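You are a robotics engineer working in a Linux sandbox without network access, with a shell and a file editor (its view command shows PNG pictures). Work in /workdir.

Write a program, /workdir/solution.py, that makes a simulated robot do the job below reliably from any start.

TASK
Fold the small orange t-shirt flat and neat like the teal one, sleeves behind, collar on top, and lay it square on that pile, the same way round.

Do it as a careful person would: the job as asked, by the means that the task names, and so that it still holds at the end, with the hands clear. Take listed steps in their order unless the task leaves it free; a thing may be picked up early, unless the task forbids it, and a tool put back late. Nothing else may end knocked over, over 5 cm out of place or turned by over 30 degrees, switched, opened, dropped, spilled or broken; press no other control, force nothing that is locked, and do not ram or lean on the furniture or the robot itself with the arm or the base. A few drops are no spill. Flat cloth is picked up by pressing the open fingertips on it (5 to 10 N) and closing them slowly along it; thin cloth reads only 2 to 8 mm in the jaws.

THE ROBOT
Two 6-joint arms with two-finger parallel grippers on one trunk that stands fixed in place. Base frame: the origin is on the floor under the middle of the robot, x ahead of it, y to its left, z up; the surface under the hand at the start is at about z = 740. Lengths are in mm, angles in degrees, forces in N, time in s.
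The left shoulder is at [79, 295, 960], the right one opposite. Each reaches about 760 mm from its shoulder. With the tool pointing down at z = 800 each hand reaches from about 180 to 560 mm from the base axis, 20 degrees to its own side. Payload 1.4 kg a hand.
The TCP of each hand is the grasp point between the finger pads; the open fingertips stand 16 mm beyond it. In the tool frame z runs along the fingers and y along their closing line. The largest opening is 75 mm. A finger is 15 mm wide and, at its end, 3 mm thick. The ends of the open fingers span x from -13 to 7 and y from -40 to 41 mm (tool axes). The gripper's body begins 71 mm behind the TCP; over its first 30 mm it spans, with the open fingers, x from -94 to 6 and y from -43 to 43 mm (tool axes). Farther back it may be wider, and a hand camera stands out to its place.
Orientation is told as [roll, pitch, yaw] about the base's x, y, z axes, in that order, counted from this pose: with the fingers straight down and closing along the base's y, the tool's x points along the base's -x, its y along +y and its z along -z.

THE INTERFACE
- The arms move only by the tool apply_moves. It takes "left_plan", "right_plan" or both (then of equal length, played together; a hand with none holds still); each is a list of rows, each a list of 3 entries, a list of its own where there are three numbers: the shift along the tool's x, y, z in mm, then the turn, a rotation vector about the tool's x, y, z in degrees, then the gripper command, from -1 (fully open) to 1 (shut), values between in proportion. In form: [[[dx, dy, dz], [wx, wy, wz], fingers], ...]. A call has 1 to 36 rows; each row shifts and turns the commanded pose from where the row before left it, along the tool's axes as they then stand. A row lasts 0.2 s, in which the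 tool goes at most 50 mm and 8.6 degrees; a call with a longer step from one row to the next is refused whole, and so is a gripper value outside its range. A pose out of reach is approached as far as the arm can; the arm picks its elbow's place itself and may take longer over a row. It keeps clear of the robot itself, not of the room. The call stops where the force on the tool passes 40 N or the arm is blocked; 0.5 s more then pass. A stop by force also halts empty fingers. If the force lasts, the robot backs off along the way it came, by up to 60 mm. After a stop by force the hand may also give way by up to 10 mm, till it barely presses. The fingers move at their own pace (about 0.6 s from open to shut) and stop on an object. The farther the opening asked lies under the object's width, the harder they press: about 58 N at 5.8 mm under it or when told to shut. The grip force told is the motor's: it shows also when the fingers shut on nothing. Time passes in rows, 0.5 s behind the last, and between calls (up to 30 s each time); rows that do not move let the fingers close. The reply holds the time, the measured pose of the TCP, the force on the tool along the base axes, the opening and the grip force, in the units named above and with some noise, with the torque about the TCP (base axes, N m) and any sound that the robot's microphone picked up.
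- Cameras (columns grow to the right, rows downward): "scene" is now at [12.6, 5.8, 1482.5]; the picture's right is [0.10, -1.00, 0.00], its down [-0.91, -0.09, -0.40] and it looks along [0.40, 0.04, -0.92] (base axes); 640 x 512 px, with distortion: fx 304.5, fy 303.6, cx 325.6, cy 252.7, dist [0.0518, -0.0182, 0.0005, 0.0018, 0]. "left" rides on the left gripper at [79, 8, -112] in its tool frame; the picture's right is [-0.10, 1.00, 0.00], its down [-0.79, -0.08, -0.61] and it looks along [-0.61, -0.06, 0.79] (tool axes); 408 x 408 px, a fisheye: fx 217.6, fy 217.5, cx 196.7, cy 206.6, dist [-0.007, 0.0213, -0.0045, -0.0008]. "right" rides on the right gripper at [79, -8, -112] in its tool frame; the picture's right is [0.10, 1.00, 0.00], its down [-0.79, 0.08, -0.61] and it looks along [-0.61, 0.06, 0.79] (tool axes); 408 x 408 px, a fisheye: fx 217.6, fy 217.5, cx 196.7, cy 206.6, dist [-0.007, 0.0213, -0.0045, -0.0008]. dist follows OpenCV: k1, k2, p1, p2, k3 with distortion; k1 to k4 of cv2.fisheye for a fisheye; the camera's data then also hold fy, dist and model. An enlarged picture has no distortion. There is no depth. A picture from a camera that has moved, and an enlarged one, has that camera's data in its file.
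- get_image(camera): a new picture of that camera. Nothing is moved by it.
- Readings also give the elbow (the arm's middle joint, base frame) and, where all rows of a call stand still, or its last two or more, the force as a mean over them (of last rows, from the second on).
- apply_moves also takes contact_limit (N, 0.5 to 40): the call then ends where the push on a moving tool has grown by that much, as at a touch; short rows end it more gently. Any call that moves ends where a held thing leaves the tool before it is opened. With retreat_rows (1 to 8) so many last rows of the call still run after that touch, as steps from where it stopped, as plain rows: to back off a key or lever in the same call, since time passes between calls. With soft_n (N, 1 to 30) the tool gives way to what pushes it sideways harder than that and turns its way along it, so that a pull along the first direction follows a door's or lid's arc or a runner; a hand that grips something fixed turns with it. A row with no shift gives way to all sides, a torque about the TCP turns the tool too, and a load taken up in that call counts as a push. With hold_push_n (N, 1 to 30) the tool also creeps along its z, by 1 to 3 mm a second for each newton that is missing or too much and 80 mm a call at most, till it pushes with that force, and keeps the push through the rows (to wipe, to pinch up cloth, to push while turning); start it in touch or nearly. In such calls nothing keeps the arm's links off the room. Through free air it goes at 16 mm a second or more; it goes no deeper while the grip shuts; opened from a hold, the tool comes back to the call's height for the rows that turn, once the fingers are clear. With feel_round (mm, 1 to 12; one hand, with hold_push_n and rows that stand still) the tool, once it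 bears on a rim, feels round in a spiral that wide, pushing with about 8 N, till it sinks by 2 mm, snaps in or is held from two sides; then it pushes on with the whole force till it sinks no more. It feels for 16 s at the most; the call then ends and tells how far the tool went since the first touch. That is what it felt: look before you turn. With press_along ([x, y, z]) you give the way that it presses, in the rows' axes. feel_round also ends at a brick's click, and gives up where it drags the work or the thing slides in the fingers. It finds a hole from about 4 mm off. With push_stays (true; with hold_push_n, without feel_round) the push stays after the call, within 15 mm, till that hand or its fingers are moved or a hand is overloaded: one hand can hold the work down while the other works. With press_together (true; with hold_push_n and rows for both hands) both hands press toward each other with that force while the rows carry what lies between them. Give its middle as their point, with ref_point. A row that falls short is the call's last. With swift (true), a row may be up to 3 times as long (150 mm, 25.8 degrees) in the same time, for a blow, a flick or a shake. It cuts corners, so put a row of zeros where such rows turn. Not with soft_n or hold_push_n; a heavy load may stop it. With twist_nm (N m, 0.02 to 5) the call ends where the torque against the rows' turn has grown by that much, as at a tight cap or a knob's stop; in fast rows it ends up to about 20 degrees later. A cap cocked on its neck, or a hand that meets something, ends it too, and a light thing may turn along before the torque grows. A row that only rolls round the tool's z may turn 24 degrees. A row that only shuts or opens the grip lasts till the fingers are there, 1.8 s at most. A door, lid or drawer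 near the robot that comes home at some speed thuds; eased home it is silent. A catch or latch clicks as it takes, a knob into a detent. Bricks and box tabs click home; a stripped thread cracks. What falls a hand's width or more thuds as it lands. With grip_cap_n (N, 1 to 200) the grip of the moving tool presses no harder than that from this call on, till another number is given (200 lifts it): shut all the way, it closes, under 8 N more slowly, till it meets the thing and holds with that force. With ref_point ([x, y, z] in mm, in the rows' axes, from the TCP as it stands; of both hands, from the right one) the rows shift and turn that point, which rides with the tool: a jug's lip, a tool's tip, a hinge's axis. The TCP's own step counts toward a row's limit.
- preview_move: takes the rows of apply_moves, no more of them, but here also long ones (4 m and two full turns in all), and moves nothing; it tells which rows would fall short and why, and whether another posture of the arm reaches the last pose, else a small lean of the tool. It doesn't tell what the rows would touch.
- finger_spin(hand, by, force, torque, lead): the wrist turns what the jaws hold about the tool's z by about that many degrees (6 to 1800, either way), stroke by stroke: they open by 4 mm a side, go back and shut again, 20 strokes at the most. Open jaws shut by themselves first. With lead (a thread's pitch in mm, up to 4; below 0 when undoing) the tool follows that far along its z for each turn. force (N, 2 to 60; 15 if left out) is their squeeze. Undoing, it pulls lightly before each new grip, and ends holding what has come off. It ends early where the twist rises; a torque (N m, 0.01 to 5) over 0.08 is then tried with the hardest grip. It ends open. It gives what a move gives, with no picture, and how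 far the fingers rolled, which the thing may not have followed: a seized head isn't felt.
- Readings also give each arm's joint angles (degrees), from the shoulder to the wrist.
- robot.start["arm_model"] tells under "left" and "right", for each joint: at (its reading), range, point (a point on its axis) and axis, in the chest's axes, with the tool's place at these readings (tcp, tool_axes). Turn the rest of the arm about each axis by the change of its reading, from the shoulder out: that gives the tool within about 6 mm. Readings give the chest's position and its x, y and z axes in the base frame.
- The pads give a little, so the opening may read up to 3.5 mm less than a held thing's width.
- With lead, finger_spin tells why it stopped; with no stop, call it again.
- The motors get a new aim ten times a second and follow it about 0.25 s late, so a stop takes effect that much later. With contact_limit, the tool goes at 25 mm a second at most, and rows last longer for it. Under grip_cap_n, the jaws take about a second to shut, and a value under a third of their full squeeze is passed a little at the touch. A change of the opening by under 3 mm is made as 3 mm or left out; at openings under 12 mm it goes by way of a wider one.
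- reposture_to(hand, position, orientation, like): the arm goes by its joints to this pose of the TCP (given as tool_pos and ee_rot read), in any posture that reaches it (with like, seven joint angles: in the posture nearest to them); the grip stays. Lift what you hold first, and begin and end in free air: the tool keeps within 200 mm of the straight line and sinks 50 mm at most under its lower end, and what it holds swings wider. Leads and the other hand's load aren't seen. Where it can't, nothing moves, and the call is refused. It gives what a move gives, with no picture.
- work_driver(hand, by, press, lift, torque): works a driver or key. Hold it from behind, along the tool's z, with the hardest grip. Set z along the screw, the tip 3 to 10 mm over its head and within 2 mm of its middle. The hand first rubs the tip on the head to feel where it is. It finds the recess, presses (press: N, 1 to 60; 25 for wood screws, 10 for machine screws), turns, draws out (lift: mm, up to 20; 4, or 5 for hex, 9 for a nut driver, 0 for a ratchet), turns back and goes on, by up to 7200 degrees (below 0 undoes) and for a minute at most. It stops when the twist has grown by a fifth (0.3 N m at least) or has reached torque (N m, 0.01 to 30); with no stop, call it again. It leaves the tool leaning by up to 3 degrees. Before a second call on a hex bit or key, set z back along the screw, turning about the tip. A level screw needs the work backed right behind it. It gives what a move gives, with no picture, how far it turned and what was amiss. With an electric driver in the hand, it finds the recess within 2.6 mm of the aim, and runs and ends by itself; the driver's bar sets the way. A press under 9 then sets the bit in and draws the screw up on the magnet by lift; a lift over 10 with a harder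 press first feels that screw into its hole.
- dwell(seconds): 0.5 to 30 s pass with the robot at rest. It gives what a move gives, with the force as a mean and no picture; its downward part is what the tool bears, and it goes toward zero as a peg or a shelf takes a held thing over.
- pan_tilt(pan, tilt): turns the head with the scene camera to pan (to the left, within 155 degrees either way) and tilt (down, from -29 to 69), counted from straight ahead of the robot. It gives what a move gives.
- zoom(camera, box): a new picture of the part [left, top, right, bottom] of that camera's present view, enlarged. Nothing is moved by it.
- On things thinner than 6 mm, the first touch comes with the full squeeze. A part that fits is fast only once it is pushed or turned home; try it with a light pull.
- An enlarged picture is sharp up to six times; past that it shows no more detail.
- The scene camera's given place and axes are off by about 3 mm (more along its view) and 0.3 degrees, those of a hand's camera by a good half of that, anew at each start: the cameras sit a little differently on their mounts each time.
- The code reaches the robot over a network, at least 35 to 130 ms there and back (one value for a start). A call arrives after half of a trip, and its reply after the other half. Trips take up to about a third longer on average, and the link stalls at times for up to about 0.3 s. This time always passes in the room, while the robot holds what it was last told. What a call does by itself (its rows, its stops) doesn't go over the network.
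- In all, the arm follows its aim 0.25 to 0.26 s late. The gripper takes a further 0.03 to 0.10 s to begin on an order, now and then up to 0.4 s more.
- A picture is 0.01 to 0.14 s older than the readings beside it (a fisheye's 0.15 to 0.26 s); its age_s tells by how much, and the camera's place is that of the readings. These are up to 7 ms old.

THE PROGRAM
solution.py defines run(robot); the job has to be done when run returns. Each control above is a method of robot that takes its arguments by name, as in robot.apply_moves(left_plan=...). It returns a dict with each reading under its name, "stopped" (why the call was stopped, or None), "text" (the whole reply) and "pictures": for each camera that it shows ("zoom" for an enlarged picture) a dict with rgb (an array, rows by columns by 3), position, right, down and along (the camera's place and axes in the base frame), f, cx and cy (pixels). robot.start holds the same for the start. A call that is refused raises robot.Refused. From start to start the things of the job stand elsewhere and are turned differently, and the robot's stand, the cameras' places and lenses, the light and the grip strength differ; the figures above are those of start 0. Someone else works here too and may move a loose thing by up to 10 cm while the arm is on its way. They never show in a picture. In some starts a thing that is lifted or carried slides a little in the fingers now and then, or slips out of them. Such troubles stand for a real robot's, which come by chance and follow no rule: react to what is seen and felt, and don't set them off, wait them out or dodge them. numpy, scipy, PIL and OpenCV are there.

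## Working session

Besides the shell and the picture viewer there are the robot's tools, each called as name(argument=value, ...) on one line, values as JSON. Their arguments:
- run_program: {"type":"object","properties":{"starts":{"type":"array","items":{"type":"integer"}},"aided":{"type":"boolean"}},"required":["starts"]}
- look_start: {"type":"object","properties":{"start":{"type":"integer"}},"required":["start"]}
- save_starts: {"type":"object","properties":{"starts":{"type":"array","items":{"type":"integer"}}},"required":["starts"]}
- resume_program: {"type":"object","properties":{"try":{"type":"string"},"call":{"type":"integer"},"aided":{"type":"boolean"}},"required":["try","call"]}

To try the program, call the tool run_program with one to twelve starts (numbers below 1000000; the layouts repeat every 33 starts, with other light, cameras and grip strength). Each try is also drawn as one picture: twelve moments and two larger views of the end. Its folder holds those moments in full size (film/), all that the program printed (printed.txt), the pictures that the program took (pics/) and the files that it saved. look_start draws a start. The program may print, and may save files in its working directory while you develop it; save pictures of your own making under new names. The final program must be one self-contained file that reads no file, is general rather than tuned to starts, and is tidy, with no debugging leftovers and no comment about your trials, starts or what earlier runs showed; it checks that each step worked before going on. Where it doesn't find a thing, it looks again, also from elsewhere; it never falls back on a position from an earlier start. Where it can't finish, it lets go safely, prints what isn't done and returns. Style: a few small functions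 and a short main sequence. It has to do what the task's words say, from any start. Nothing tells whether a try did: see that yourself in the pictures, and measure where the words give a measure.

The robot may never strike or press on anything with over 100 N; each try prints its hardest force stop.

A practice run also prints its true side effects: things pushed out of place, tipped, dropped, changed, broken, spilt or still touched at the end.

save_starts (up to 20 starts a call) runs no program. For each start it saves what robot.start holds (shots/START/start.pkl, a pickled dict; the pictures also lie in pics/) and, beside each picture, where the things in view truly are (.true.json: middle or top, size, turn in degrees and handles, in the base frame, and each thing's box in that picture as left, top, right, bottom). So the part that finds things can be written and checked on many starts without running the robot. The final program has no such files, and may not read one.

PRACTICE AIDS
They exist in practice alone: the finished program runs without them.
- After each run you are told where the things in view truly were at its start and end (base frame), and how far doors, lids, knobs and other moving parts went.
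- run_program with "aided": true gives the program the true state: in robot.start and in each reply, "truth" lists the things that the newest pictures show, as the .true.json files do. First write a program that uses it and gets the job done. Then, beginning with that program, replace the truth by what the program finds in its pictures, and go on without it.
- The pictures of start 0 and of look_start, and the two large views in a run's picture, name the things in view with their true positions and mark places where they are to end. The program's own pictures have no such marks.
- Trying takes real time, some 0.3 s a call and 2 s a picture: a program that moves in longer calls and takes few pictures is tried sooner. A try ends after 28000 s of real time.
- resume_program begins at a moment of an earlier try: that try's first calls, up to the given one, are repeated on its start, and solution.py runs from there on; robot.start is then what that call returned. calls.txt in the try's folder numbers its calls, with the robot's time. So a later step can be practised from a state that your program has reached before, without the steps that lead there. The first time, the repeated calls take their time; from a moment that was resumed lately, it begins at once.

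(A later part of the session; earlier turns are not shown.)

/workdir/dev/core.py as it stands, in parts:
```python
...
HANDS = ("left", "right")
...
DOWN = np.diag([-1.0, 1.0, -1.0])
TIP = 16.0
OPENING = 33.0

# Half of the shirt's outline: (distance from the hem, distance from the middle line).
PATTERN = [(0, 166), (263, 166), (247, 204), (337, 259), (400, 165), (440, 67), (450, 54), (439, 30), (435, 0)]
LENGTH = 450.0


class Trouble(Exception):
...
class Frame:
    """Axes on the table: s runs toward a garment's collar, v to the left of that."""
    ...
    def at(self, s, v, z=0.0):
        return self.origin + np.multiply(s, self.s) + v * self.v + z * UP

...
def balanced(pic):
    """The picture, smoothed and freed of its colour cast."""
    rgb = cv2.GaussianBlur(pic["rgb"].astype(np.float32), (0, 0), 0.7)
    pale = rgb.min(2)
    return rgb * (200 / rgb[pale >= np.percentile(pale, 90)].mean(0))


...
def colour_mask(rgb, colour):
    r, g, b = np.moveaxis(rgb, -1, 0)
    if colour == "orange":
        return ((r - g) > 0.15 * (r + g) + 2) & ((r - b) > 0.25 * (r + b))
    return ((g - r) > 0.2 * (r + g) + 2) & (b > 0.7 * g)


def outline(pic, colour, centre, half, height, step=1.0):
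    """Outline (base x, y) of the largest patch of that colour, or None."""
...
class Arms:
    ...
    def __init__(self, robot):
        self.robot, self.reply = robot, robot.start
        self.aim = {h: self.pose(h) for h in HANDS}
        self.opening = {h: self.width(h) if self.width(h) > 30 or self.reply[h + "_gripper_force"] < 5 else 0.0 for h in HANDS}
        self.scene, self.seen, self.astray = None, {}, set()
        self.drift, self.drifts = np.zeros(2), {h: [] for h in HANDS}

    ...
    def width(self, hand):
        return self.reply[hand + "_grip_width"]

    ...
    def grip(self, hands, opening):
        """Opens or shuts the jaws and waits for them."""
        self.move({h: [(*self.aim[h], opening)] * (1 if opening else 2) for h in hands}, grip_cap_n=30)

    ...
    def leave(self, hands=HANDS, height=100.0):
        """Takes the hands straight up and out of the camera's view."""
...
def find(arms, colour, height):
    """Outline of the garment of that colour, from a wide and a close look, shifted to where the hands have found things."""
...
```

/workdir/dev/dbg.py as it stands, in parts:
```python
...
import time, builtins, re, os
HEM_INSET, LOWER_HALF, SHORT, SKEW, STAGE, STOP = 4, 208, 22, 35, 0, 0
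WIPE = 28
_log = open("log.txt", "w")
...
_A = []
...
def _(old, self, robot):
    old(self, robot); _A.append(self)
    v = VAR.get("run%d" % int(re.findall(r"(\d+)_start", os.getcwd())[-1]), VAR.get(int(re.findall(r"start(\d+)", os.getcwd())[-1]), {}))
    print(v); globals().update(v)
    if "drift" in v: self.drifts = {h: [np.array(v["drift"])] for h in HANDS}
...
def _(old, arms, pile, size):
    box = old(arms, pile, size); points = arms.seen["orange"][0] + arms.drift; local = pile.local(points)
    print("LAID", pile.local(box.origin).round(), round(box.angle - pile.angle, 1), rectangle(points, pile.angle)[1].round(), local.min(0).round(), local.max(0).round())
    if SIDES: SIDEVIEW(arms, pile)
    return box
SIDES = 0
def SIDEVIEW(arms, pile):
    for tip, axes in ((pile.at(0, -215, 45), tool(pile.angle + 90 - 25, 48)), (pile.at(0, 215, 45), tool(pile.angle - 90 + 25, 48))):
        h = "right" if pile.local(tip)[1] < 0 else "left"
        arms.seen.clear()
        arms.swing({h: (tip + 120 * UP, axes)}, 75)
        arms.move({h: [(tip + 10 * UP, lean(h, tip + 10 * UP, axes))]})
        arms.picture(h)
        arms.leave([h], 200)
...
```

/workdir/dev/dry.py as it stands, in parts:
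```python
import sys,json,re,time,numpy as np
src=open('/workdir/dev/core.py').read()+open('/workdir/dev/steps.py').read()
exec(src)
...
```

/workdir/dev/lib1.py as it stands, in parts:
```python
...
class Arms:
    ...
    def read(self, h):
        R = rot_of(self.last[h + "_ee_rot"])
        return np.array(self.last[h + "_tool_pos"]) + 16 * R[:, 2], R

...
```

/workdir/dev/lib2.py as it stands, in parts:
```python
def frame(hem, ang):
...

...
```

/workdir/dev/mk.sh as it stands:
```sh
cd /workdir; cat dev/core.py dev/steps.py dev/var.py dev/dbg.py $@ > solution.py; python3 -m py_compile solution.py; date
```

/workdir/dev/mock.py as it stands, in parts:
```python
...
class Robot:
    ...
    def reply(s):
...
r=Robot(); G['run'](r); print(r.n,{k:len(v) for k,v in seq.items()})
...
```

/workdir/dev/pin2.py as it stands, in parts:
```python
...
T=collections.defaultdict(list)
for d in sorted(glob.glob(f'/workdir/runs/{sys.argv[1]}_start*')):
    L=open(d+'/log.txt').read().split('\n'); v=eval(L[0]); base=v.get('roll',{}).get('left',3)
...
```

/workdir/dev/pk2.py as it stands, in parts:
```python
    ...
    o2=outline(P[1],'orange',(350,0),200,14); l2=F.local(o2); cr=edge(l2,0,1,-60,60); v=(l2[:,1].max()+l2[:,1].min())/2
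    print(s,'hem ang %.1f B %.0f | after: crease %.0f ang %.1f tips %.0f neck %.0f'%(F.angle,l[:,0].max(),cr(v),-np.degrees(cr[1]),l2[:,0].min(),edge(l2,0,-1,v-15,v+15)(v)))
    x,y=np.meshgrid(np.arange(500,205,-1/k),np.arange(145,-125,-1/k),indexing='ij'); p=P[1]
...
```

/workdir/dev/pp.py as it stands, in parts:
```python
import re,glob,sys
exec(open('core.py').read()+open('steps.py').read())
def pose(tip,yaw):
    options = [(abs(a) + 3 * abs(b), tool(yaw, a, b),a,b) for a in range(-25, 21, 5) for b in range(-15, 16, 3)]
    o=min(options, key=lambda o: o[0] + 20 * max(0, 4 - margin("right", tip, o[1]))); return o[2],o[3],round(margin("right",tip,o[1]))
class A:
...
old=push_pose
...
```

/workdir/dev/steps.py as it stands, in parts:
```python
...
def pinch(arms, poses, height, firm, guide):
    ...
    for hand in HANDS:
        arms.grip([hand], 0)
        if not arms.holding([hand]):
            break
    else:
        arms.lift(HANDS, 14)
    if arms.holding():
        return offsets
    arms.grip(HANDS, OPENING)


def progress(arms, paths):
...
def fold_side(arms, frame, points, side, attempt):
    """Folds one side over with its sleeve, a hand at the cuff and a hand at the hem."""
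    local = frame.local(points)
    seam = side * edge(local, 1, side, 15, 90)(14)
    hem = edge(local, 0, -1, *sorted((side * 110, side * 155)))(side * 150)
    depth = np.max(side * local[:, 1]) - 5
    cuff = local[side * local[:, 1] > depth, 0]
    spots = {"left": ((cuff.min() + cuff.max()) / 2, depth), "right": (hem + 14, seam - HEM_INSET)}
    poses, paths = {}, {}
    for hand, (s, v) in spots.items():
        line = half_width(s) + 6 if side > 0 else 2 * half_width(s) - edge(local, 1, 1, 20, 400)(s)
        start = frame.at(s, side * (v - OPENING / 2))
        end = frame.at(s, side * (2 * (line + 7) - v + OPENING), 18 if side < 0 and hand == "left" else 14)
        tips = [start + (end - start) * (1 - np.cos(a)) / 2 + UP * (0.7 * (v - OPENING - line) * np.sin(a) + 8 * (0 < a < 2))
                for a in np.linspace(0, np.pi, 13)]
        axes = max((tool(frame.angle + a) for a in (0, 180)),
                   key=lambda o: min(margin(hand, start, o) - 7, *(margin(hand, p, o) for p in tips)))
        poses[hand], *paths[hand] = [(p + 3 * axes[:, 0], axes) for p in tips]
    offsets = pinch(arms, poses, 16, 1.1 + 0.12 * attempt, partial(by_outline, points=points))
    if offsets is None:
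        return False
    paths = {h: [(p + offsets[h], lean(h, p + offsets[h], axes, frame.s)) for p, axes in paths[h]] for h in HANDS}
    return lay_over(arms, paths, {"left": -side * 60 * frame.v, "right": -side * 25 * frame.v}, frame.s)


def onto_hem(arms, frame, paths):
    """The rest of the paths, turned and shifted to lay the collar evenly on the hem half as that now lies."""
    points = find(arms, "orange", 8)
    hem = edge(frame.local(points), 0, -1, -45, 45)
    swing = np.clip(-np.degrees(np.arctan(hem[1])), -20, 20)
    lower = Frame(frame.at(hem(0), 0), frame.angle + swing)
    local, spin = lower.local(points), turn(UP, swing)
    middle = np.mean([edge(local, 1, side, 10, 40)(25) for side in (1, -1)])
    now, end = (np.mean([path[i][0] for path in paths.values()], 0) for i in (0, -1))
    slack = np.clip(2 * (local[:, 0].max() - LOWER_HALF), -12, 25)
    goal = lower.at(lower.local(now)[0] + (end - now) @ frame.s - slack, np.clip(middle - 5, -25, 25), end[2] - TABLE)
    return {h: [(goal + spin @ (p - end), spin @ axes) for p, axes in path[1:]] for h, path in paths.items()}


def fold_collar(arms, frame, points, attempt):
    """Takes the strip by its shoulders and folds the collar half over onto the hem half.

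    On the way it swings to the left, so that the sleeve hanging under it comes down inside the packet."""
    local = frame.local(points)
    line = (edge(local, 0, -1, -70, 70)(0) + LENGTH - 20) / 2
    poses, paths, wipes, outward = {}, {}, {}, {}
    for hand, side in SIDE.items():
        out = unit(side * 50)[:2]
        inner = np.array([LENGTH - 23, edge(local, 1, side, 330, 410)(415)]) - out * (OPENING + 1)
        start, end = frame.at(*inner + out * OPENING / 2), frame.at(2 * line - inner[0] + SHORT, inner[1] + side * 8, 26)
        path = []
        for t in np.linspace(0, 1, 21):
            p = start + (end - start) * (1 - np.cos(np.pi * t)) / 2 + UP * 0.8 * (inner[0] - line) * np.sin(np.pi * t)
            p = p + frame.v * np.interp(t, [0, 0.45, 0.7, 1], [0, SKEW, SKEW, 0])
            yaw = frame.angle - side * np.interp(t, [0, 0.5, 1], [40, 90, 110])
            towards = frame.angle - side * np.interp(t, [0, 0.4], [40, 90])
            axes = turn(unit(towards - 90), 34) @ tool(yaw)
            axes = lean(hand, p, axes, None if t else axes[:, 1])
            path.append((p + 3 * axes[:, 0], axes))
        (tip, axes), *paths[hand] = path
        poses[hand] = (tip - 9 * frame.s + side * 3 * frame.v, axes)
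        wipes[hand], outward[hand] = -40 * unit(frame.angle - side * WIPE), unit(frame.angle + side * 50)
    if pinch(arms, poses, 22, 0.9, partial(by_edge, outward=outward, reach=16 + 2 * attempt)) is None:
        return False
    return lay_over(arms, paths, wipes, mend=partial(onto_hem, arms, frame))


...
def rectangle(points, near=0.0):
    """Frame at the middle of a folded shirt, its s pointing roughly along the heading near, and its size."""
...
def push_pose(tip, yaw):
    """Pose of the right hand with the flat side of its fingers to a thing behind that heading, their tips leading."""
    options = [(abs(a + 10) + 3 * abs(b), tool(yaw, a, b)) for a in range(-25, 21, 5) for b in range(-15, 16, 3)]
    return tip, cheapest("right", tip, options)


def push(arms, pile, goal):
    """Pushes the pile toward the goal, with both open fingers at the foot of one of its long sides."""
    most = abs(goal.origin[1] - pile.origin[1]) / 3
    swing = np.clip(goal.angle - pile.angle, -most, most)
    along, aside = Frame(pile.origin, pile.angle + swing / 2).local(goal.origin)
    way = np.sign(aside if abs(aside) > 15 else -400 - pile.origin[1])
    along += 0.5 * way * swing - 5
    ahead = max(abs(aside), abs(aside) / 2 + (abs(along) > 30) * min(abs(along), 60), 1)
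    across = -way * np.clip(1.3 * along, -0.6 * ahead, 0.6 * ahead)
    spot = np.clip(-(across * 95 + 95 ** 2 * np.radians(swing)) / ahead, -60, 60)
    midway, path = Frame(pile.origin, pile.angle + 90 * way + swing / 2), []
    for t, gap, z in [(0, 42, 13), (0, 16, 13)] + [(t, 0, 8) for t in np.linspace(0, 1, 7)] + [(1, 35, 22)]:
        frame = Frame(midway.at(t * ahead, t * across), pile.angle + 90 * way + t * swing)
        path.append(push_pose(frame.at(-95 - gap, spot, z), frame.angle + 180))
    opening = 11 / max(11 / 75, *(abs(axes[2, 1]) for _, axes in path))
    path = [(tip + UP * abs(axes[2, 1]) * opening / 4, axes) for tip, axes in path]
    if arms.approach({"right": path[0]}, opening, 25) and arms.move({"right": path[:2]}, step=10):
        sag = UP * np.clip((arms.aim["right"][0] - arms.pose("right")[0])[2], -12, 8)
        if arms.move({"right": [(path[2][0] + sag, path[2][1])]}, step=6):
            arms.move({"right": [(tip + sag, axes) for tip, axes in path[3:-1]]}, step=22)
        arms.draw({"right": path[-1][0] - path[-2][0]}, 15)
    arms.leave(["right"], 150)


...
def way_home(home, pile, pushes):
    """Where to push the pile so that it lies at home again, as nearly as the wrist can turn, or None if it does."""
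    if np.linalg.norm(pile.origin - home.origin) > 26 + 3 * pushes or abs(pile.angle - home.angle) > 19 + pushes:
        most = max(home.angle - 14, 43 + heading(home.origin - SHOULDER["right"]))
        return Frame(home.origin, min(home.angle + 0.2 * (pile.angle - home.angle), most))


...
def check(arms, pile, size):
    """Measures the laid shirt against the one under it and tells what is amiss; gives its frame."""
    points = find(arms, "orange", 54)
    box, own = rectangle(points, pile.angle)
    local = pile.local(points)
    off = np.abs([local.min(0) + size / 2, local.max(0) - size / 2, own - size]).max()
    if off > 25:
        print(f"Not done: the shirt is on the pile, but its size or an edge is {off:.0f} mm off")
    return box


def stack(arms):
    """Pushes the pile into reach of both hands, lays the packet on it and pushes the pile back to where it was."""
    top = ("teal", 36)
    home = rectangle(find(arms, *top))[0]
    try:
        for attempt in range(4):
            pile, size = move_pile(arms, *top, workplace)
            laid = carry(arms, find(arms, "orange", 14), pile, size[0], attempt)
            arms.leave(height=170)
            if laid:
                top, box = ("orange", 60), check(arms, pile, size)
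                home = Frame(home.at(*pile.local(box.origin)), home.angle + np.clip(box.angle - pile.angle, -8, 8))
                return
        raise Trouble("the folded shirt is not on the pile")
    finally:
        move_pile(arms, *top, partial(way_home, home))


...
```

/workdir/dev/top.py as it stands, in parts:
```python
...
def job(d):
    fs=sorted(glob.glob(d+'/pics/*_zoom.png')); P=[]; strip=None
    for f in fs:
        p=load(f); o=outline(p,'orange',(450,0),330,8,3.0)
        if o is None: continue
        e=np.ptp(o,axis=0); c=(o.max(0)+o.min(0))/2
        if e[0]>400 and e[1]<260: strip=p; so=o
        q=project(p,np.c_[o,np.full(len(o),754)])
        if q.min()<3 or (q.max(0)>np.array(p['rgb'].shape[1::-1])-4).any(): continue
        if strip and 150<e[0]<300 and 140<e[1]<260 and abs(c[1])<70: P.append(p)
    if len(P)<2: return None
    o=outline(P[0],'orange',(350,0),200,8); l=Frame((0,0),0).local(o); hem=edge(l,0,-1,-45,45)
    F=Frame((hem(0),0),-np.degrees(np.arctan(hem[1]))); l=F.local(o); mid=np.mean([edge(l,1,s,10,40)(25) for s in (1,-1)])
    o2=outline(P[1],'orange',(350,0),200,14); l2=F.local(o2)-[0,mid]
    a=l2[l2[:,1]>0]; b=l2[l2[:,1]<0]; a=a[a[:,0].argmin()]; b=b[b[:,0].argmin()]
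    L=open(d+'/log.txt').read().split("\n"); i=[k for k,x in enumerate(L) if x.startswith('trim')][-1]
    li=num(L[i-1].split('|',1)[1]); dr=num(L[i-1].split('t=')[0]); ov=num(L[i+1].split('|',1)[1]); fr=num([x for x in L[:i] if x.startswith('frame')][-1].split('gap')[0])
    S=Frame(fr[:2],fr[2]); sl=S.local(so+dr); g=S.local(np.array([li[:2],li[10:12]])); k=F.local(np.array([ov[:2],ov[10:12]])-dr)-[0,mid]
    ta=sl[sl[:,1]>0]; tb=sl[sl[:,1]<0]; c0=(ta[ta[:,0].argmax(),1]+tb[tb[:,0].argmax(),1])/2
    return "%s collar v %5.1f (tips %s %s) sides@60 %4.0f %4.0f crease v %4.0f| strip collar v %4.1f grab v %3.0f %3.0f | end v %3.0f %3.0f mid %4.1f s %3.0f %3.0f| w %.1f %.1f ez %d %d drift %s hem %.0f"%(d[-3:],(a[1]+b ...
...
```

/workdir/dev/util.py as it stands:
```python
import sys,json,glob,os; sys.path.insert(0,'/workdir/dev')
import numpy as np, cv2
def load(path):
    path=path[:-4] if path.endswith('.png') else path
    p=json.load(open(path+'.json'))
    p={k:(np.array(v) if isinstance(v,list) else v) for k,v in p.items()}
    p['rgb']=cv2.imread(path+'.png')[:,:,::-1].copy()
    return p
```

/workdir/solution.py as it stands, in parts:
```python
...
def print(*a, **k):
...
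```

```bash
cd /workdir/dev; cp core.py core_076.py; cp steps.py steps_076.py; cp dbg.py dbg_076.py
python3 - <<'E'
c=open('core.py').read(); s=open('steps.py').read(); d=open('dbg.py').read()
def rep(t,a,b):
    assert t.count(a)==1,(a,t.count(a)); return t.replace(a,b)
c='''"""Folds the orange t-shirt and lays it on the pile of folded shirts.

The shirt is slid into reach, both sides are folded onto its back and the collar half is turned over the hem half.
The pile is pushed to where both hands reach it, takes the packet and is pushed back to its place.
"""
from contextlib import suppress
'''+c
c=rep(c,'''{h: self.width(h) if self.width(h) > 30 or self.reply[h + "_gripper_force"] < 5 else 0.0 for h in HANDS}''','''{h: self.width(h) for h in HANDS}''')
c=rep(c,'''TIP = 16.0
OPENING = 33.0
''','''TIP = 16.0  # from the TCP to the fingertips
OPENING = 33.0  # of the jaws, for a pinch
''')
c=rep(c,'''LENGTH = 450.0
''','''LENGTH = 450.0
HEM_HALF = 208.0  # of the hem half, the length that shows while the collar half hangs over it
''')
s=rep(s,"seam - HEM_INSET","seam - 4")
s=rep(s,"LOWER_HALF","HEM_HALF")
s=rep(s,"+ SHORT,","+ 22,")
s=rep(s,"[0, SKEW, SKEW, 0]","[0, 35, 35, 0]")
s=rep(s,"side * WIPE","side * 28")
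s=rep(s,"for b in range(-15, 16, 3)]","for b in range(-24, 25, 3)]")
s=rep(s,"frame.at(-95 - gap, spot, z)","frame.at(-91 - gap, spot, z)")
s=rep(s,"[(0, 42, 13), (0, 16, 13)]","[(0, 46, 13), (0, 20, 13)]")
s=rep(s,"> 26 + 3 * pushes or","> 22 + 3 * pushes or")
s=rep(s,'''    """Measures the laid shirt against the one under it and tells what is amiss; gives its frame."""
    points = find(arms, "orange", 54)
    box, own = rectangle(points, pile.angle)
    local = pile.local(points)
''','''    """Measures the laid shirt against the one under it and tells what is amiss."""
    points = find(arms, "orange", 54)
    local, own = pile.local(points), rectangle(points, pile.angle)[1]
''')
s=rep(s,'''mm off")
    return box
''','''mm off")
''')
s=rep(s,'''                top, box = ("orange", 60), check(arms, pile, size)
                home = Frame(home.at(*pile.local(box.origin)), home.angle + np.clip(box.angle - pile.angle, -8, 8))
                return
''','''                top = ("orange", 54)
                return check(arms, pile, size)
''')
s=rep(s,'''        arms.grip(HANDS, OPENING)
        arms.leave()
''' if s.endswith("\n") else '''        arms.grip(HANDS, OPENING)
        arms.leave()''','''        with suppress(robot.Refused):
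            arms.grip(HANDS, OPENING)
            arms.leave()
''')
d=rep(d,"HEM_INSET, LOWER_HALF, SHORT, SKEW, STAGE, STOP = 4, 208, 22, 35, 0, 0\nWIPE = 28","STAGE, STOP = 0, 0")
d=rep(d,"    old(self, robot); _A.append(self)\n","    old(self, robot); _A.append(self)\n    self.opening = {h: self.width(h) if self.width(h) > 30 or self.reply[h + '_gripper_force'] < 5 else 0.0 for h in HANDS}\n")
d=rep(d,'''box = old(arms, pile, size); points = arms.seen["orange"][0] + arms.drift; local = pile.local(points)''','''old(arms, pile, size); points = arms.seen["orange"][0] + arms.drift; local = pile.local(points); box = rectangle(points, pile.angle)[0]''')
d=rep(d,"    if SIDES: SIDEVIEW(arms, pile)\n    return box\n","    if SIDES: SIDEVIEW(arms, pile)\n")
open('core.py','w').write(c); open('steps.py','w').write(s); open('dbg.py','w').write(d)
E
sed -i 's/range(-15, 16, 3)/range(-24, 25, 3)/; s/(abs(a) + 3/(abs(a+10) + 3/' pp.py
python3 pp.py 076 | cut -c1-200
cd /workdir; bash dev/mk.sh; python3 dev/mock.py | tail -8; cat dev/core.py dev/steps.py > /tmp/final.py; python3 -m pyflakes /tmp/final.py 2>&1 | head; awk '{ if (length($0)>130) print NR": "length($0) }' /tmp/final.py; wc -l /tmp/final.py
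```

```text
076_start226 [324.0, -388.0, -12.9, 390.0, -250.0, -16.0] [(-10, 0, 52), (-10, 0, 46), (-10, 0, 42), (-10, 0, 33)]
076_start226 [393.0, -240.0, -23.5, 329.0, -383.0, -18.0] [(-10, 0, 30), (-10, 0, 40), (-10, 0, 48), (-10, 0, 53)]
076_start236 [417.0, -564.0, 18.9, 390.0, -280.0, -8.0] [(10, 0, 5), (-10, 0, 13), (-10, 0, 43), (-10, 0, 48)]
076_start236 [394.0, -297.0, -11.7, 419.0, -562.0, 7.0] [(-10, 0, 45), (-10, 0, 47), (-10, 0, 26), (-15, 0, 5)]
076_start241 [465.0, -472.0, 11.7, 430.0, -300.0, 12.0] [(5, 0, 7), (-10, 0, 5), (-10, 0, 26), (-10, 0, 38)]
076_start241 [420.0, -301.0, 15.7, 463.0, -469.0, 19.0] [(-10, 0, 39), (-10, 0, 28), (-10, 0, 18), (-10, 0, 7)]
076_start245 [437.0, -487.0, -22.8, 450.0, -280.0, 16.0] [(-10, 0, 22), (-10, 0, 24), (-10, 0, 22), (-10, 0, 14)]
076_start245 [485.0, -282.0, 11.2, 480.0, -260.0, 16.0] [(-5, 0, 6), (-5, 0, 6), (-5, 0, 7), (-5, 0, 7)]
076_start245 [464.0, -223.0, 22.1, 439.0, -484.0, -11.0] [(-10, 0, 38), (-10, 0, 39), (-10, 0, 37), (-10, 0, 35)]
076_start254 [356.0, -332.0, 1.4, 390.0, -250.0, -16.0] [(-10, 0, 53), (-10, 0, 45), (-10, 0, 38), (-10, 0, 32)]
076_start254 [380.0, -259.0, -19.6, 353.0, -327.0, -3.0] [(-10, 0, 36), (-10, 0, 43), (-10, 0, 49), (-10, 0, 52)]
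076_start255 [432.0, -563.0, -4.9, 420.0, -290.0, 8.0] [(10, 0, 7), (-10, 0, 8), (-10, 0, 33), (-10, 0, 41)]
076_start255 [435.0, -298.0, 7.6, 445.0, -558.0, -1.0] [(-10, 0, 46), (-10, 0, 36), (-10, 0, 25), (-10, 0, 16)]
076_start256 [558.0, -472.0, 19.1, 480.0, -260.0, 20.0] [(20, 12, 4), (20, 0, 10), (0, 0, 6), (-10, 0, 16)]
076_start256 [553.0, -460.0, 14.9, 490.0, -260.0, 20.0] [(20, 9, 6), (15, 0, 4), (0, 0, 4), (-10, 0, 10)]
076_start256 [494.0, -241.0, 14.9, 563.0, -466.0, 19.0] [(-10, 0, 38), (-10, 0, 31), (-10, 0, 19), (-10, 0, 7)]
076_start257 [447.0, -430.0, 1.3, 430.0, -290.0, 12.0] [(-10, 0, 11), (-10, 0, 22), (-10, 0, 32), (-10, 0, 36)]
076_start257 [425.0, -293.0, 11.4, 448.0, -429.0, 4.0] [(-10, 0, 44), (-10, 0, 39), (-10, 0, 34), (-10, 0, 30)]
076_start258 [335.0, -472.0, 21.6, 390.0, -250.0, -16.0] [(-10, 0, 30), (-10, 0, 44), (-10, 0, 48), (-10, 0, 31)]
076_start258 [383.0, -254.0, -19.1, 339.0, -464.0, 10.0] [(-10, 0, 36), (-10, 0, 50), (-10, 0, 42), (-10, 0, 19)]
076_start260 [428.0, -333.0, 9.2, 420.0, -290.0, 12.0] [(-10, 0, 32), (-10, 0, 35), (-10, 0, 36), (-10, 0, 38)]
076_start260 [419.0, -284.0, 14.2, 428.0, -330.0, 15.0] [(-10, 0, 42), (-10, 0, 40), (-10, 0, 37), (-10, 0, 35)]
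076_start261 [434.0, -384.0, 30.0, 400.0, -290.0, 12.0] [(-10, 0, 7), (-10, 0, 28), (-10, 0, 38), (-10, 0, 46)]
076_start261 [400.0, -279.0, 8.8, 433.0, -383.0, 29.0] [(-10, 0, 50), (-10, 0, 39), (-10, 0, 25), (-10, 0, 10)]
076_start263 [308.0, -515.0, -3.9, 390.0, -250.0, -16.0] [(-10, 0, 34), (-10, 0, 47), (-10, 0, 50), (-10, 0, 34)]
076_start263 [390.0, -258.0, -19.1, 318.0, -511.0, -7.0] [(-10, 0, 35), (-10, 0, 49), (-10, 0, 46), (-10, 0, 26)]
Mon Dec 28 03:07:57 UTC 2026
squared [-0.  1.] turn 3.4 edges [array([110.,  99.]), array([-82., -92.])] tail -142.0
down t=0/0 | l [ 481 -210  804] e[0 0 0] F[0 0 0] w3 | r [ 512 -361  797] e[0 0 0] F[0 0 0] w3
LAID [0. 0.] -0.0 [222. 190.] [-111.  -95.] [111.  95.]
push [ 400. -300.] 8.0 goal [ 413. -403.] 10
beside t=0/0 | r [ 395 -209  748] e[0 0 0] F[0 0 0] w75.0
pushed t=0/0 | r [ 397 -313  748] e[0 0 0] F[0 0 0] w75.0
orange [ 412. -410.] 10.0 [222. 190.]

python3.13: No module named pyflakes
806 /tmp/final.py
```

```bash
cd /workdir; cat dev/core.py dev/steps.py > solution.py; python3 dev/mock.py | head -3; grep -n "print\|open(" solution.py
cat > dev/fin.py <<'E'
# usage: fin.py run : laid shirt against the teal one, from the pictures alone
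from util import *
exec(open('/workdir/dev/core.py').read()+open('/workdir/dev/steps.py').read())
for d in sorted(glob.glob(f'/workdir/runs/{sys.argv[1]}_start*')):
    fs=sorted(glob.glob(d+'/pics/*_zoom.png')); kinds=[]
    for f in fs:
        p=load(f); b=balanced(p); h,w=b.shape[:2]; c=b[h//3:2*h//3,w//3:2*w//3]
        kinds.append(colour_mask(c,'teal').mean()>0.6)
    i=max(k for k,t in enumerate(kinds) if t)
    def rect(f,col,h,near=0):
        p=load(f); r=outline(p,col,(450,-300),500,h,4.0); c=(r.max(0)+r.min(0))/2; o=outline(p,col,c,200,h); return o,rectangle(o,near)
    try:
        _,(pile,size)=rect(fs[i],'teal',36); o,(box,own)=rect(fs[i+3],'orange',54,pile.angle); l=pile.local(o)
        print(d.split('start')[-1],'teal',size.round(),'own',own.round(),'mid',pile.local(box.origin).round(),'ang %.1f'%(box.angle-pile.angle),'edges',(l.min(0)+size/2).round(),(l.max(0)-size/2).round(),'pushes home',len(fs)-i-5,repr(open(d+'/printed.txt').read()[:100]))
    except Exception as e: print(d,'??',e,repr(open(d+'/printed.txt').read()[:100]))
E
cd dev; python3 fin.py 076
```

```text
122 {'orange': 0, 'teal': 0}
{}
frame [680.  69.] -175.2 gap 0.5 v+ [165. 166.] v- [-167. -166.] ext [  -1. -258.] [450. 260.]
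775:        print(f"Not done: the shirt is on the pile, but its size or an edge is {off:.0f} mm off")
803:        print("Not done:", trouble)
226 teal [219. 181.] own [228. 197.] mid [3. 6.] ang -3.4 edges [1. 1.] [ 7. 16.] pushes home 1 ''
236 teal [219. 183.] own [225. 191.] mid [3. 1.] ang -0.1 edges [-0. -3.] [6. 4.] pushes home 1 ''
241 teal [218. 186.] own [226. 186.] mid [-2.  3.] ang 7.6 edges [-8. -0.] [4. 2.] pushes home 1 ''
245 teal [218. 186.] own [222. 203.] mid [1. 3.] ang 2.9 edges [ 1. -4.] [ 2. 10.] pushes home 1 ''
254 teal [220. 181.] own [238. 195.] mid [-3.  5.] ang 0.3 edges [-12.  -2.] [ 5. 12.] pushes home 1 ''
255 teal [221. 188.] own [227. 186.] mid [13.  6.] ang 1.7 edges [12.  6.] [16.  3.] pushes home 1 ''
256 teal [220. 186.] own [222. 186.] mid [6. 4.] ang 1.6 edges [6. 5.] [7. 4.] pushes home 1 ''
257 teal [219. 186.] own [227. 206.] mid [1. 1.] ang 0.9 edges [-4. -7.] [ 5. 13.] pushes home 1 ''
258 teal [220. 182.] own [226. 197.] mid [7. 6.] ang -4.0 edges [1. 0.] [ 5. 13.] pushes home 1 ''
260 teal [217. 184.] own [227. 197.] mid [1. 3.] ang 5.5 edges [-5. -6.] [1. 9.] pushes home 1 ''
261 teal [219. 185.] own [220. 202.] mid [-1.  1.] ang 4.4 edges [-5. -7.] [-1.  7.] pushes home 1 ''
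263 teal [219. 182.] own [224. 186.] mid [10.  4.] ang -0.1 edges [7. 3.] [13.  7.] pushes home 1 ''
```

run_program(starts=[1000,1001,1002,1003,1004,1005,1006,1007,1008,1009,1010,1011])

```text
start 1000: the program ran to its end; ended at 296 s after 235 calls; force stops 0; side effects: none; picture: runs/077_start1000/film.png
truly, at the start (base frame, mm): small orange t-shirt middle [464.0, -58.0, 742.0], its own corners (two of the hem, then the upper outer ends) [[702.0, 99.0, 742.0], [689.0, -233.0, 742.0], [339.0, -306.0, 743.0], [359.0, 199.0, 743.0]], the middle of its top edge [261.0, -50.0, 742.0], 100% lying open; folded teal t-shirt middle [470.0, -477.0, 771.0], turned 103.0 degrees; folded yellow t-shirt middle [456.0, -478.0, 750.0], turned 100.0 degrees
truly, at the end (base frame, mm): small orange t-shirt middle [475.0, -471.0, 797.0], its own corners (two of the hem, then the upper outer ends) [[437.0, -513.0, 790.0], [373.0, -503.0, 792.0], [468.0, -520.0, 807.0], [529.0, -483.0, 791.0]], the middle of its top edge [374.0, -492.0, 795.0], 25% lying open; folded teal t-shirt middle [476.0, -472.0, 771.0], turned 106.0 degrees; folded yellow t-shirt middle [461.0, -477.0, 750.0], turned 105.0 degrees

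start 1001: the program ran to its end; ended at 269 s after 197 calls; force stops 0; side effects: none; picture: runs/077_start1001/film.png
truly, at the start (base frame, mm): small orange t-shirt middle [427.0, -14.0, 742.0], its own corners (two of the hem, then the upper outer ends) [[623.0, 193.0, 742.0], [686.0, -134.0, 742.0], [362.0, -284.0, 743.0], [267.0, 212.0, 743.0]], the middle of its top edge [228.0, -53.0, 742.0], 100% lying open; folded teal t-shirt middle [333.0, -455.0, 771.0], turned 109.0 degrees; folded yellow t-shirt middle [320.0, -454.0, 750.0], turned 107.0 degrees
truly, at the end (base frame, mm): small orange t-shirt middle [334.0, -449.0, 795.0], its own corners (two of the hem, then the upper outer ends) [[242.0, -486.0, 793.0], [234.0, -449.0, 793.0], [311.0, -510.0, 795.0], [356.0, -412.0, 790.0]], the middle of its top edge [226.0, -466.0, 786.0], 25% lying open; folded teal t-shirt middle [323.0, -451.0, 771.0], turned 98.0 degrees; folded yellow t-shirt middle [308.0, -459.0, 750.0], turned 98.0 degrees

start 1002: the program ran to its end; ended at 315 s after 246 calls; force stops 0; side effects: none; picture: runs/077_start1002/film.png
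truly, at the start (base frame, mm): small orange t-shirt middle [500.0, -60.0, 742.0], its own corners (two of the hem, then the upper outer ends) [[721.0, 121.0, 742.0], [741.0, -212.0, 742.0], [401.0, -318.0, 743.0], [370.0, 185.0, 743.0]], the middle of its top edge [297.0, -72.0, 742.0], 100% lying open; folded teal t-shirt middle [430.0, -481.0, 771.0], turned 119.0 degrees; folded yellow t-shirt middle [418.0, -475.0, 750.0], turned 116.0 degrees
truly, at the end (base frame, mm): small orange t-shirt middle [419.0, -487.0, 796.0], its own corners (two of the hem, then the upper outer ends) [[325.0, -526.0, 796.0], [317.0, -507.0, 793.0], [396.0, -552.0, 806.0], [466.0, -478.0, 790.0]], the middle of its top edge [315.0, -500.0, 796.0], 24% lying open; folded teal t-shirt middle [410.0, -491.0, 771.0], turned 107.0 degrees; folded yellow t-shirt middle [396.0, -498.0, 750.0], turned 106.0 degrees

start 1003: the program ran to its end; ended at 251 s after 192 calls; force stops 0; side effects: none; picture: runs/077_start1003/film.png
truly, at the start (base frame, mm): small orange t-shirt middle [447.0, 23.0, 742.0], its own corners (two of the hem, then the upper outer ends) [[723.0, 98.0, 742.0], [606.0, -214.0, 742.0], [251.0, -173.0, 743.0], [428.0, 300.0, 743.0]], the middle of its top edge [257.0, 94.0, 742.0], 100% lying open; folded teal t-shirt middle [311.0, -457.0, 771.0], turned 95.0 degrees; folded yellow t-shirt middle [297.0, -453.0, 750.0], turned 92.0 degrees
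truly, at the end (base frame, mm): small orange t-shirt middle [337.0, -448.0, 796.0], its own corners (two of the hem, then the upper outer ends) [[240.0, -460.0, 794.0], [235.0, -433.0, 794.0], [309.0, -503.0, 804.0], [365.0, -419.0, 793.0]], the middle of its top edge [227.0, -456.0, 790.0], 24% lying open; folded teal t-shirt middle [332.0, -451.0, 771.0], turned 93.0 degrees; folded yellow t-shirt middle [313.0, -452.0, 750.0], turned 92.0 degrees

start 1004: the program ran to its end; ended at 272 s after 201 calls; force stops 0; side effects: none; picture: runs/077_start1004/film.png
truly, at the start (base frame, mm): small orange t-shirt middle [447.0, -19.0, 742.0], its own corners (two of the hem, then the upper outer ends) [[712.0, 86.0, 742.0], [631.0, -237.0, 742.0], [274.0, -235.0, 743.0], [398.0, 254.0, 743.0]], the middle of its top edge [250.0, 31.0, 742.0], 100% lying open; folded teal t-shirt middle [444.0, -491.0, 771.0], turned 67.0 degrees; folded yellow t-shirt middle [439.0, -484.0, 750.0], turned 65.0 degrees
truly, at the end (base frame, mm): small orange t-shirt middle [468.0, -497.0, 795.0], its own corners (two of the hem, then the upper outer ends) [[370.0, -486.0, 792.0], [381.0, -456.0, 794.0], [440.0, -519.0, 813.0], [503.0, -525.0, 798.0]], the middle of its top edge [362.0, -463.0, 783.0], 26% lying open; folded teal t-shirt middle [458.0, -494.0, 771.0], turned 75.0 degrees; folded yellow t-shirt middle [446.0, -488.0, 750.0], turned 75.0 degrees

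start 1005: the program ran to its end; ended at 299 s after 221 calls; force stops 0; side effects: none; picture: runs/077_start1005/film.png
truly, at the start (base frame, mm): small orange t-shirt middle [520.0, 131.0, 742.0], its own corners (two of the hem, then the upper outer ends) [[713.0, 340.0, 742.0], [781.0, 14.0, 742.0], [459.0, -140.0, 743.0], [357.0, 354.0, 743.0]], the middle of its top edge [321.0, 89.0, 742.0], 100% lying open
truly, at the end (base frame, mm): small orange t-shirt middle [554.0, -347.0, 795.0], its own corners (two of the hem, then the upper outer ends) [[463.0, -369.0, 794.0], [453.0, -348.0, 793.0], [528.0, -405.0, 808.0], [585.0, -365.0, 790.0]], the middle of its top edge [442.0, -350.0, 788.0], 26% lying open

start 1006: the program ran to its end; ended at 240 s after 196 calls; force stops 0; side effects: none; picture: runs/077_start1006/film.png
truly, at the start (base frame, mm): small orange t-shirt middle [443.0, 90.0, 742.0], its own corners (two of the hem, then the upper outer ends) [[679.0, 249.0, 742.0], [669.0, -83.0, 742.0], [321.0, -159.0, 743.0], [336.0, 346.0, 743.0]], the middle of its top edge [240.0, 96.0, 742.0], 100% lying open; folded teal t-shirt middle [436.0, -288.0, 771.0], turned 101.0 degrees; folded yellow t-shirt middle [422.0, -289.0, 750.0], turned 98.0 degrees
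truly, at the end (base frame, mm): small orange t-shirt middle [446.0, -282.0, 795.0], its own corners (two of the hem, then the upper outer ends) [[351.0, -290.0, 797.0], [343.0, -264.0, 799.0], [439.0, -332.0, 806.0], [463.0, -261.0, 787.0]], the middle of its top edge [337.0, -291.0, 788.0], 25% lying open

start 1007: the program ran to its end; ended at 262 s after 202 calls; force stops 0; side effects: none; picture: runs/077_start1007/film.png
truly, at the start (base frame, mm): small orange t-shirt middle [404.0, -49.0, 742.0], its own corners (two of the hem, then the upper outer ends) [[613.0, 145.0, 742.0], [654.0, -186.0, 742.0], [321.0, -313.0, 743.0], [259.0, 187.0, 743.0]], the middle of its top edge [203.0, -74.0, 742.0], 100% lying open; folded teal t-shirt middle [371.0, -511.0, 771.0], turned 79.0 degrees; folded yellow t-shirt middle [363.0, -497.0, 750.0], turned 76.0 degrees
truly, at the end (base frame, mm): small orange t-shirt middle [384.0, -498.0, 796.0], its own corners (two of the hem, then the upper outer ends) [[284.0, -503.0, 790.0], [300.0, -424.0, 790.0], [391.0, -491.0, 796.0], [421.0, -533.0, 796.0]], the middle of its top edge [272.0, -485.0, 786.0], 27% lying open; folded teal t-shirt middle [375.0, -503.0, 771.0], turned 83.0 degrees; folded yellow t-shirt middle [360.0, -492.0, 750.0], turned 82.0 degrees

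start 1008: the program ran to its end; ended at 274 s after 211 calls; force stops 0; side effects: none; picture: runs/077_start1008/film.png
truly, at the start (base frame, mm): small orange t-shirt middle [445.0, 132.0, 742.0], its own corners (two of the hem, then the upper outer ends) [[654.0, 326.0, 742.0], [695.0, -5.0, 742.0], [362.0, -133.0, 743.0], [300.0, 368.0, 743.0]], the middle of its top edge [244.0, 107.0, 742.0], 100% lying open; folded teal t-shirt middle [355.0, -295.0, 771.0], turned 78.0 degrees; folded yellow t-shirt middle [347.0, -282.0, 750.0], turned 76.0 degrees
truly, at the end (base frame, mm): small orange t-shirt middle [365.0, -301.0, 796.0], its own corners (two of the hem, then the upper outer ends) [[271.0, -301.0, 796.0], [257.0, -270.0, 792.0], [337.0, -353.0, 795.0], [390.0, -278.0, 790.0]], the middle of its top edge [256.0, -268.0, 795.0], 25% lying open; folded teal t-shirt middle [360.0, -300.0, 771.0], turned 81.0 degrees; folded yellow t-shirt middle [348.0, -289.0, 750.0], turned 80.0 degrees

start 1009: the program ran to its end; ended at 251 s after 198 calls; force stops 0; side effects: none; picture: runs/077_start1009/film.png
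truly, at the start (base frame, mm): small orange t-shirt middle [440.0, 53.0, 742.0], its own corners (two of the hem, then the upper outer ends) [[666.0, 226.0, 742.0], [677.0, -107.0, 742.0], [333.0, -203.0, 743.0], [317.0, 301.0, 743.0]], the middle of its top edge [237.0, 46.0, 742.0], 100% lying open; folded teal t-shirt middle [355.0, -374.0, 771.0], turned 115.0 degrees; folded yellow t-shirt middle [343.0, -369.0, 750.0], turned 113.0 degrees
truly, at the end (base frame, mm): small orange t-shirt middle [373.0, -359.0, 795.0], its own corners (two of the hem, then the upper outer ends) [[285.0, -415.0, 791.0], [270.0, -364.0, 791.0], [384.0, -329.0, 791.0], [401.0, -378.0, 797.0]], the middle of its top edge [269.0, -397.0, 787.0], 28% lying open; folded teal t-shirt middle [378.0, -362.0, 771.0], turned 107.0 degrees; folded yellow t-shirt middle [360.0, -369.0, 750.0], turned 106.0 degrees
Not done: the shirt is on the pile, but its size or an edge is 25 mm off

start 1010: the program ran to its end; ended at 268 s after 208 calls; force stops 0; side effects: none; picture: runs/077_start1010/film.png
truly, at the start (base frame, mm): small orange t-shirt middle [489.0, 126.0, 742.0], its own corners (two of the hem, then the upper outer ends) [[758.0, 222.0, 742.0], [666.0, -98.0, 742.0], [309.0, -85.0, 743.0], [448.0, 400.0, 743.0]], the middle of its top edge [294.0, 181.0, 742.0], 100% lying open; folded teal t-shirt middle [469.0, -318.0, 771.0], turned 91.0 degrees; folded yellow t-shirt middle [459.0, -310.0, 750.0], turned 88.0 degrees
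truly, at the end (base frame, mm): small orange t-shirt middle [479.0, -322.0, 795.0], its own corners (two of the hem, then the upper outer ends) [[377.0, -354.0, 792.0], [376.0, -306.0, 800.0], [467.0, -372.0, 805.0], [490.0, -304.0, 789.0]], the middle of its top edge [376.0, -325.0, 801.0], 25% lying open

start 1011: the program ran to its end; ended at 279 s after 209 calls; force stops 0; side effects: none; picture: runs/077_start1011/film.png
truly, at the start (base frame, mm): small orange t-shirt middle [403.0, 85.0, 742.0], its own corners (two of the hem, then the upper outer ends) [[595.0, 296.0, 742.0], [664.0, -29.0, 742.0], [344.0, -186.0, 743.0], [238.0, 307.0, 743.0]], the middle of its top edge [205.0, 42.0, 742.0], 100% lying open; folded teal t-shirt middle [444.0, -333.0, 771.0], turned 122.0 degrees; folded yellow t-shirt middle [432.0, -328.0, 750.0], turned 119.0 degrees
truly, at the end (base frame, mm): small orange t-shirt middle [452.0, -329.0, 795.0], its own corners (two of the hem, then the upper outer ends) [[372.0, -381.0, 791.0], [342.0, -344.0, 791.0], [457.0, -371.0, 815.0], [494.0, -360.0, 790.0]], the middle of its top edge [354.0, -370.0, 790.0], 26% lying open
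```

```bash
cd /workdir/dev; cp ../solution.py final_077.py; python3 fin.py 077; python3 end.py o1 077 1000,1001,1002,1003,1004,1005,1006,1007,1008,1009,1010,1011 400
```

```text
1000 teal [218. 185.] own [220. 188.] mid [-2.  1.] ang 6.5 edges [-9. -5.] [-1. -3.] pushes home 1 ''
1001 teal [222. 183.] own [233. 177.] mid [3. 7.] ang -0.4 edges [-2.  9.] [8. 3.] pushes home 1 ''
1002 teal [222. 187.] own [222. 181.] mid [8. 3.] ang -1.2 edges [7. 7.] [7. 1.] pushes home 1 ''
1003 teal [219. 181.] own [227. 179.] mid [3. 4.] ang 0.8 edges [-2.  6.] [7. 3.] pushes home 1 ''
1004 teal [220. 187.] own [234. 182.] mid [3. 6.] ang -2.5 edges [-6.  9.] [13.  5.] pushes home 1 ''
1005 teal [221. 187.] own [233. 194.] mid [-2.  4.] ang -0.3 edges [-8.  2.] [4. 9.] pushes home 1 ''
1006 teal [220. 187.] own [229. 194.] mid [5. 0.] ang 0.3 edges [ 1. -1.] [9. 5.] pushes home 0 ''
1007 teal [219. 184.] own [233. 204.] mid [5. 7.] ang -2.0 edges [-0. -3.] [10. 18.] pushes home 1 ''
1008 teal [222. 184.] own [236. 189.] mid [-2.  2.] ang 2.1 edges [-8. -5.] [6. 0.] pushes home 1 ''
1009 teal [218. 182.] own [226. 207.] mid [ 0. -0.] ang -0.8 edges [ -3. -12.] [ 4. 13.] pushes home 1 'Not done: the shirt is on the pile, but its size or an edge is 25 mm off\n'
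1010 teal [221. 187.] own [223. 188.] mid [5. 1.] ang 4.6 edges [ 2. -1.] [3. 1.] pushes home 1 ''
1011 teal [218. 186.] own [223. 198.] mid [5. 2.] ang 0.5 edges [ 3. -2.] [7. 9.] pushes home 1 ''
```

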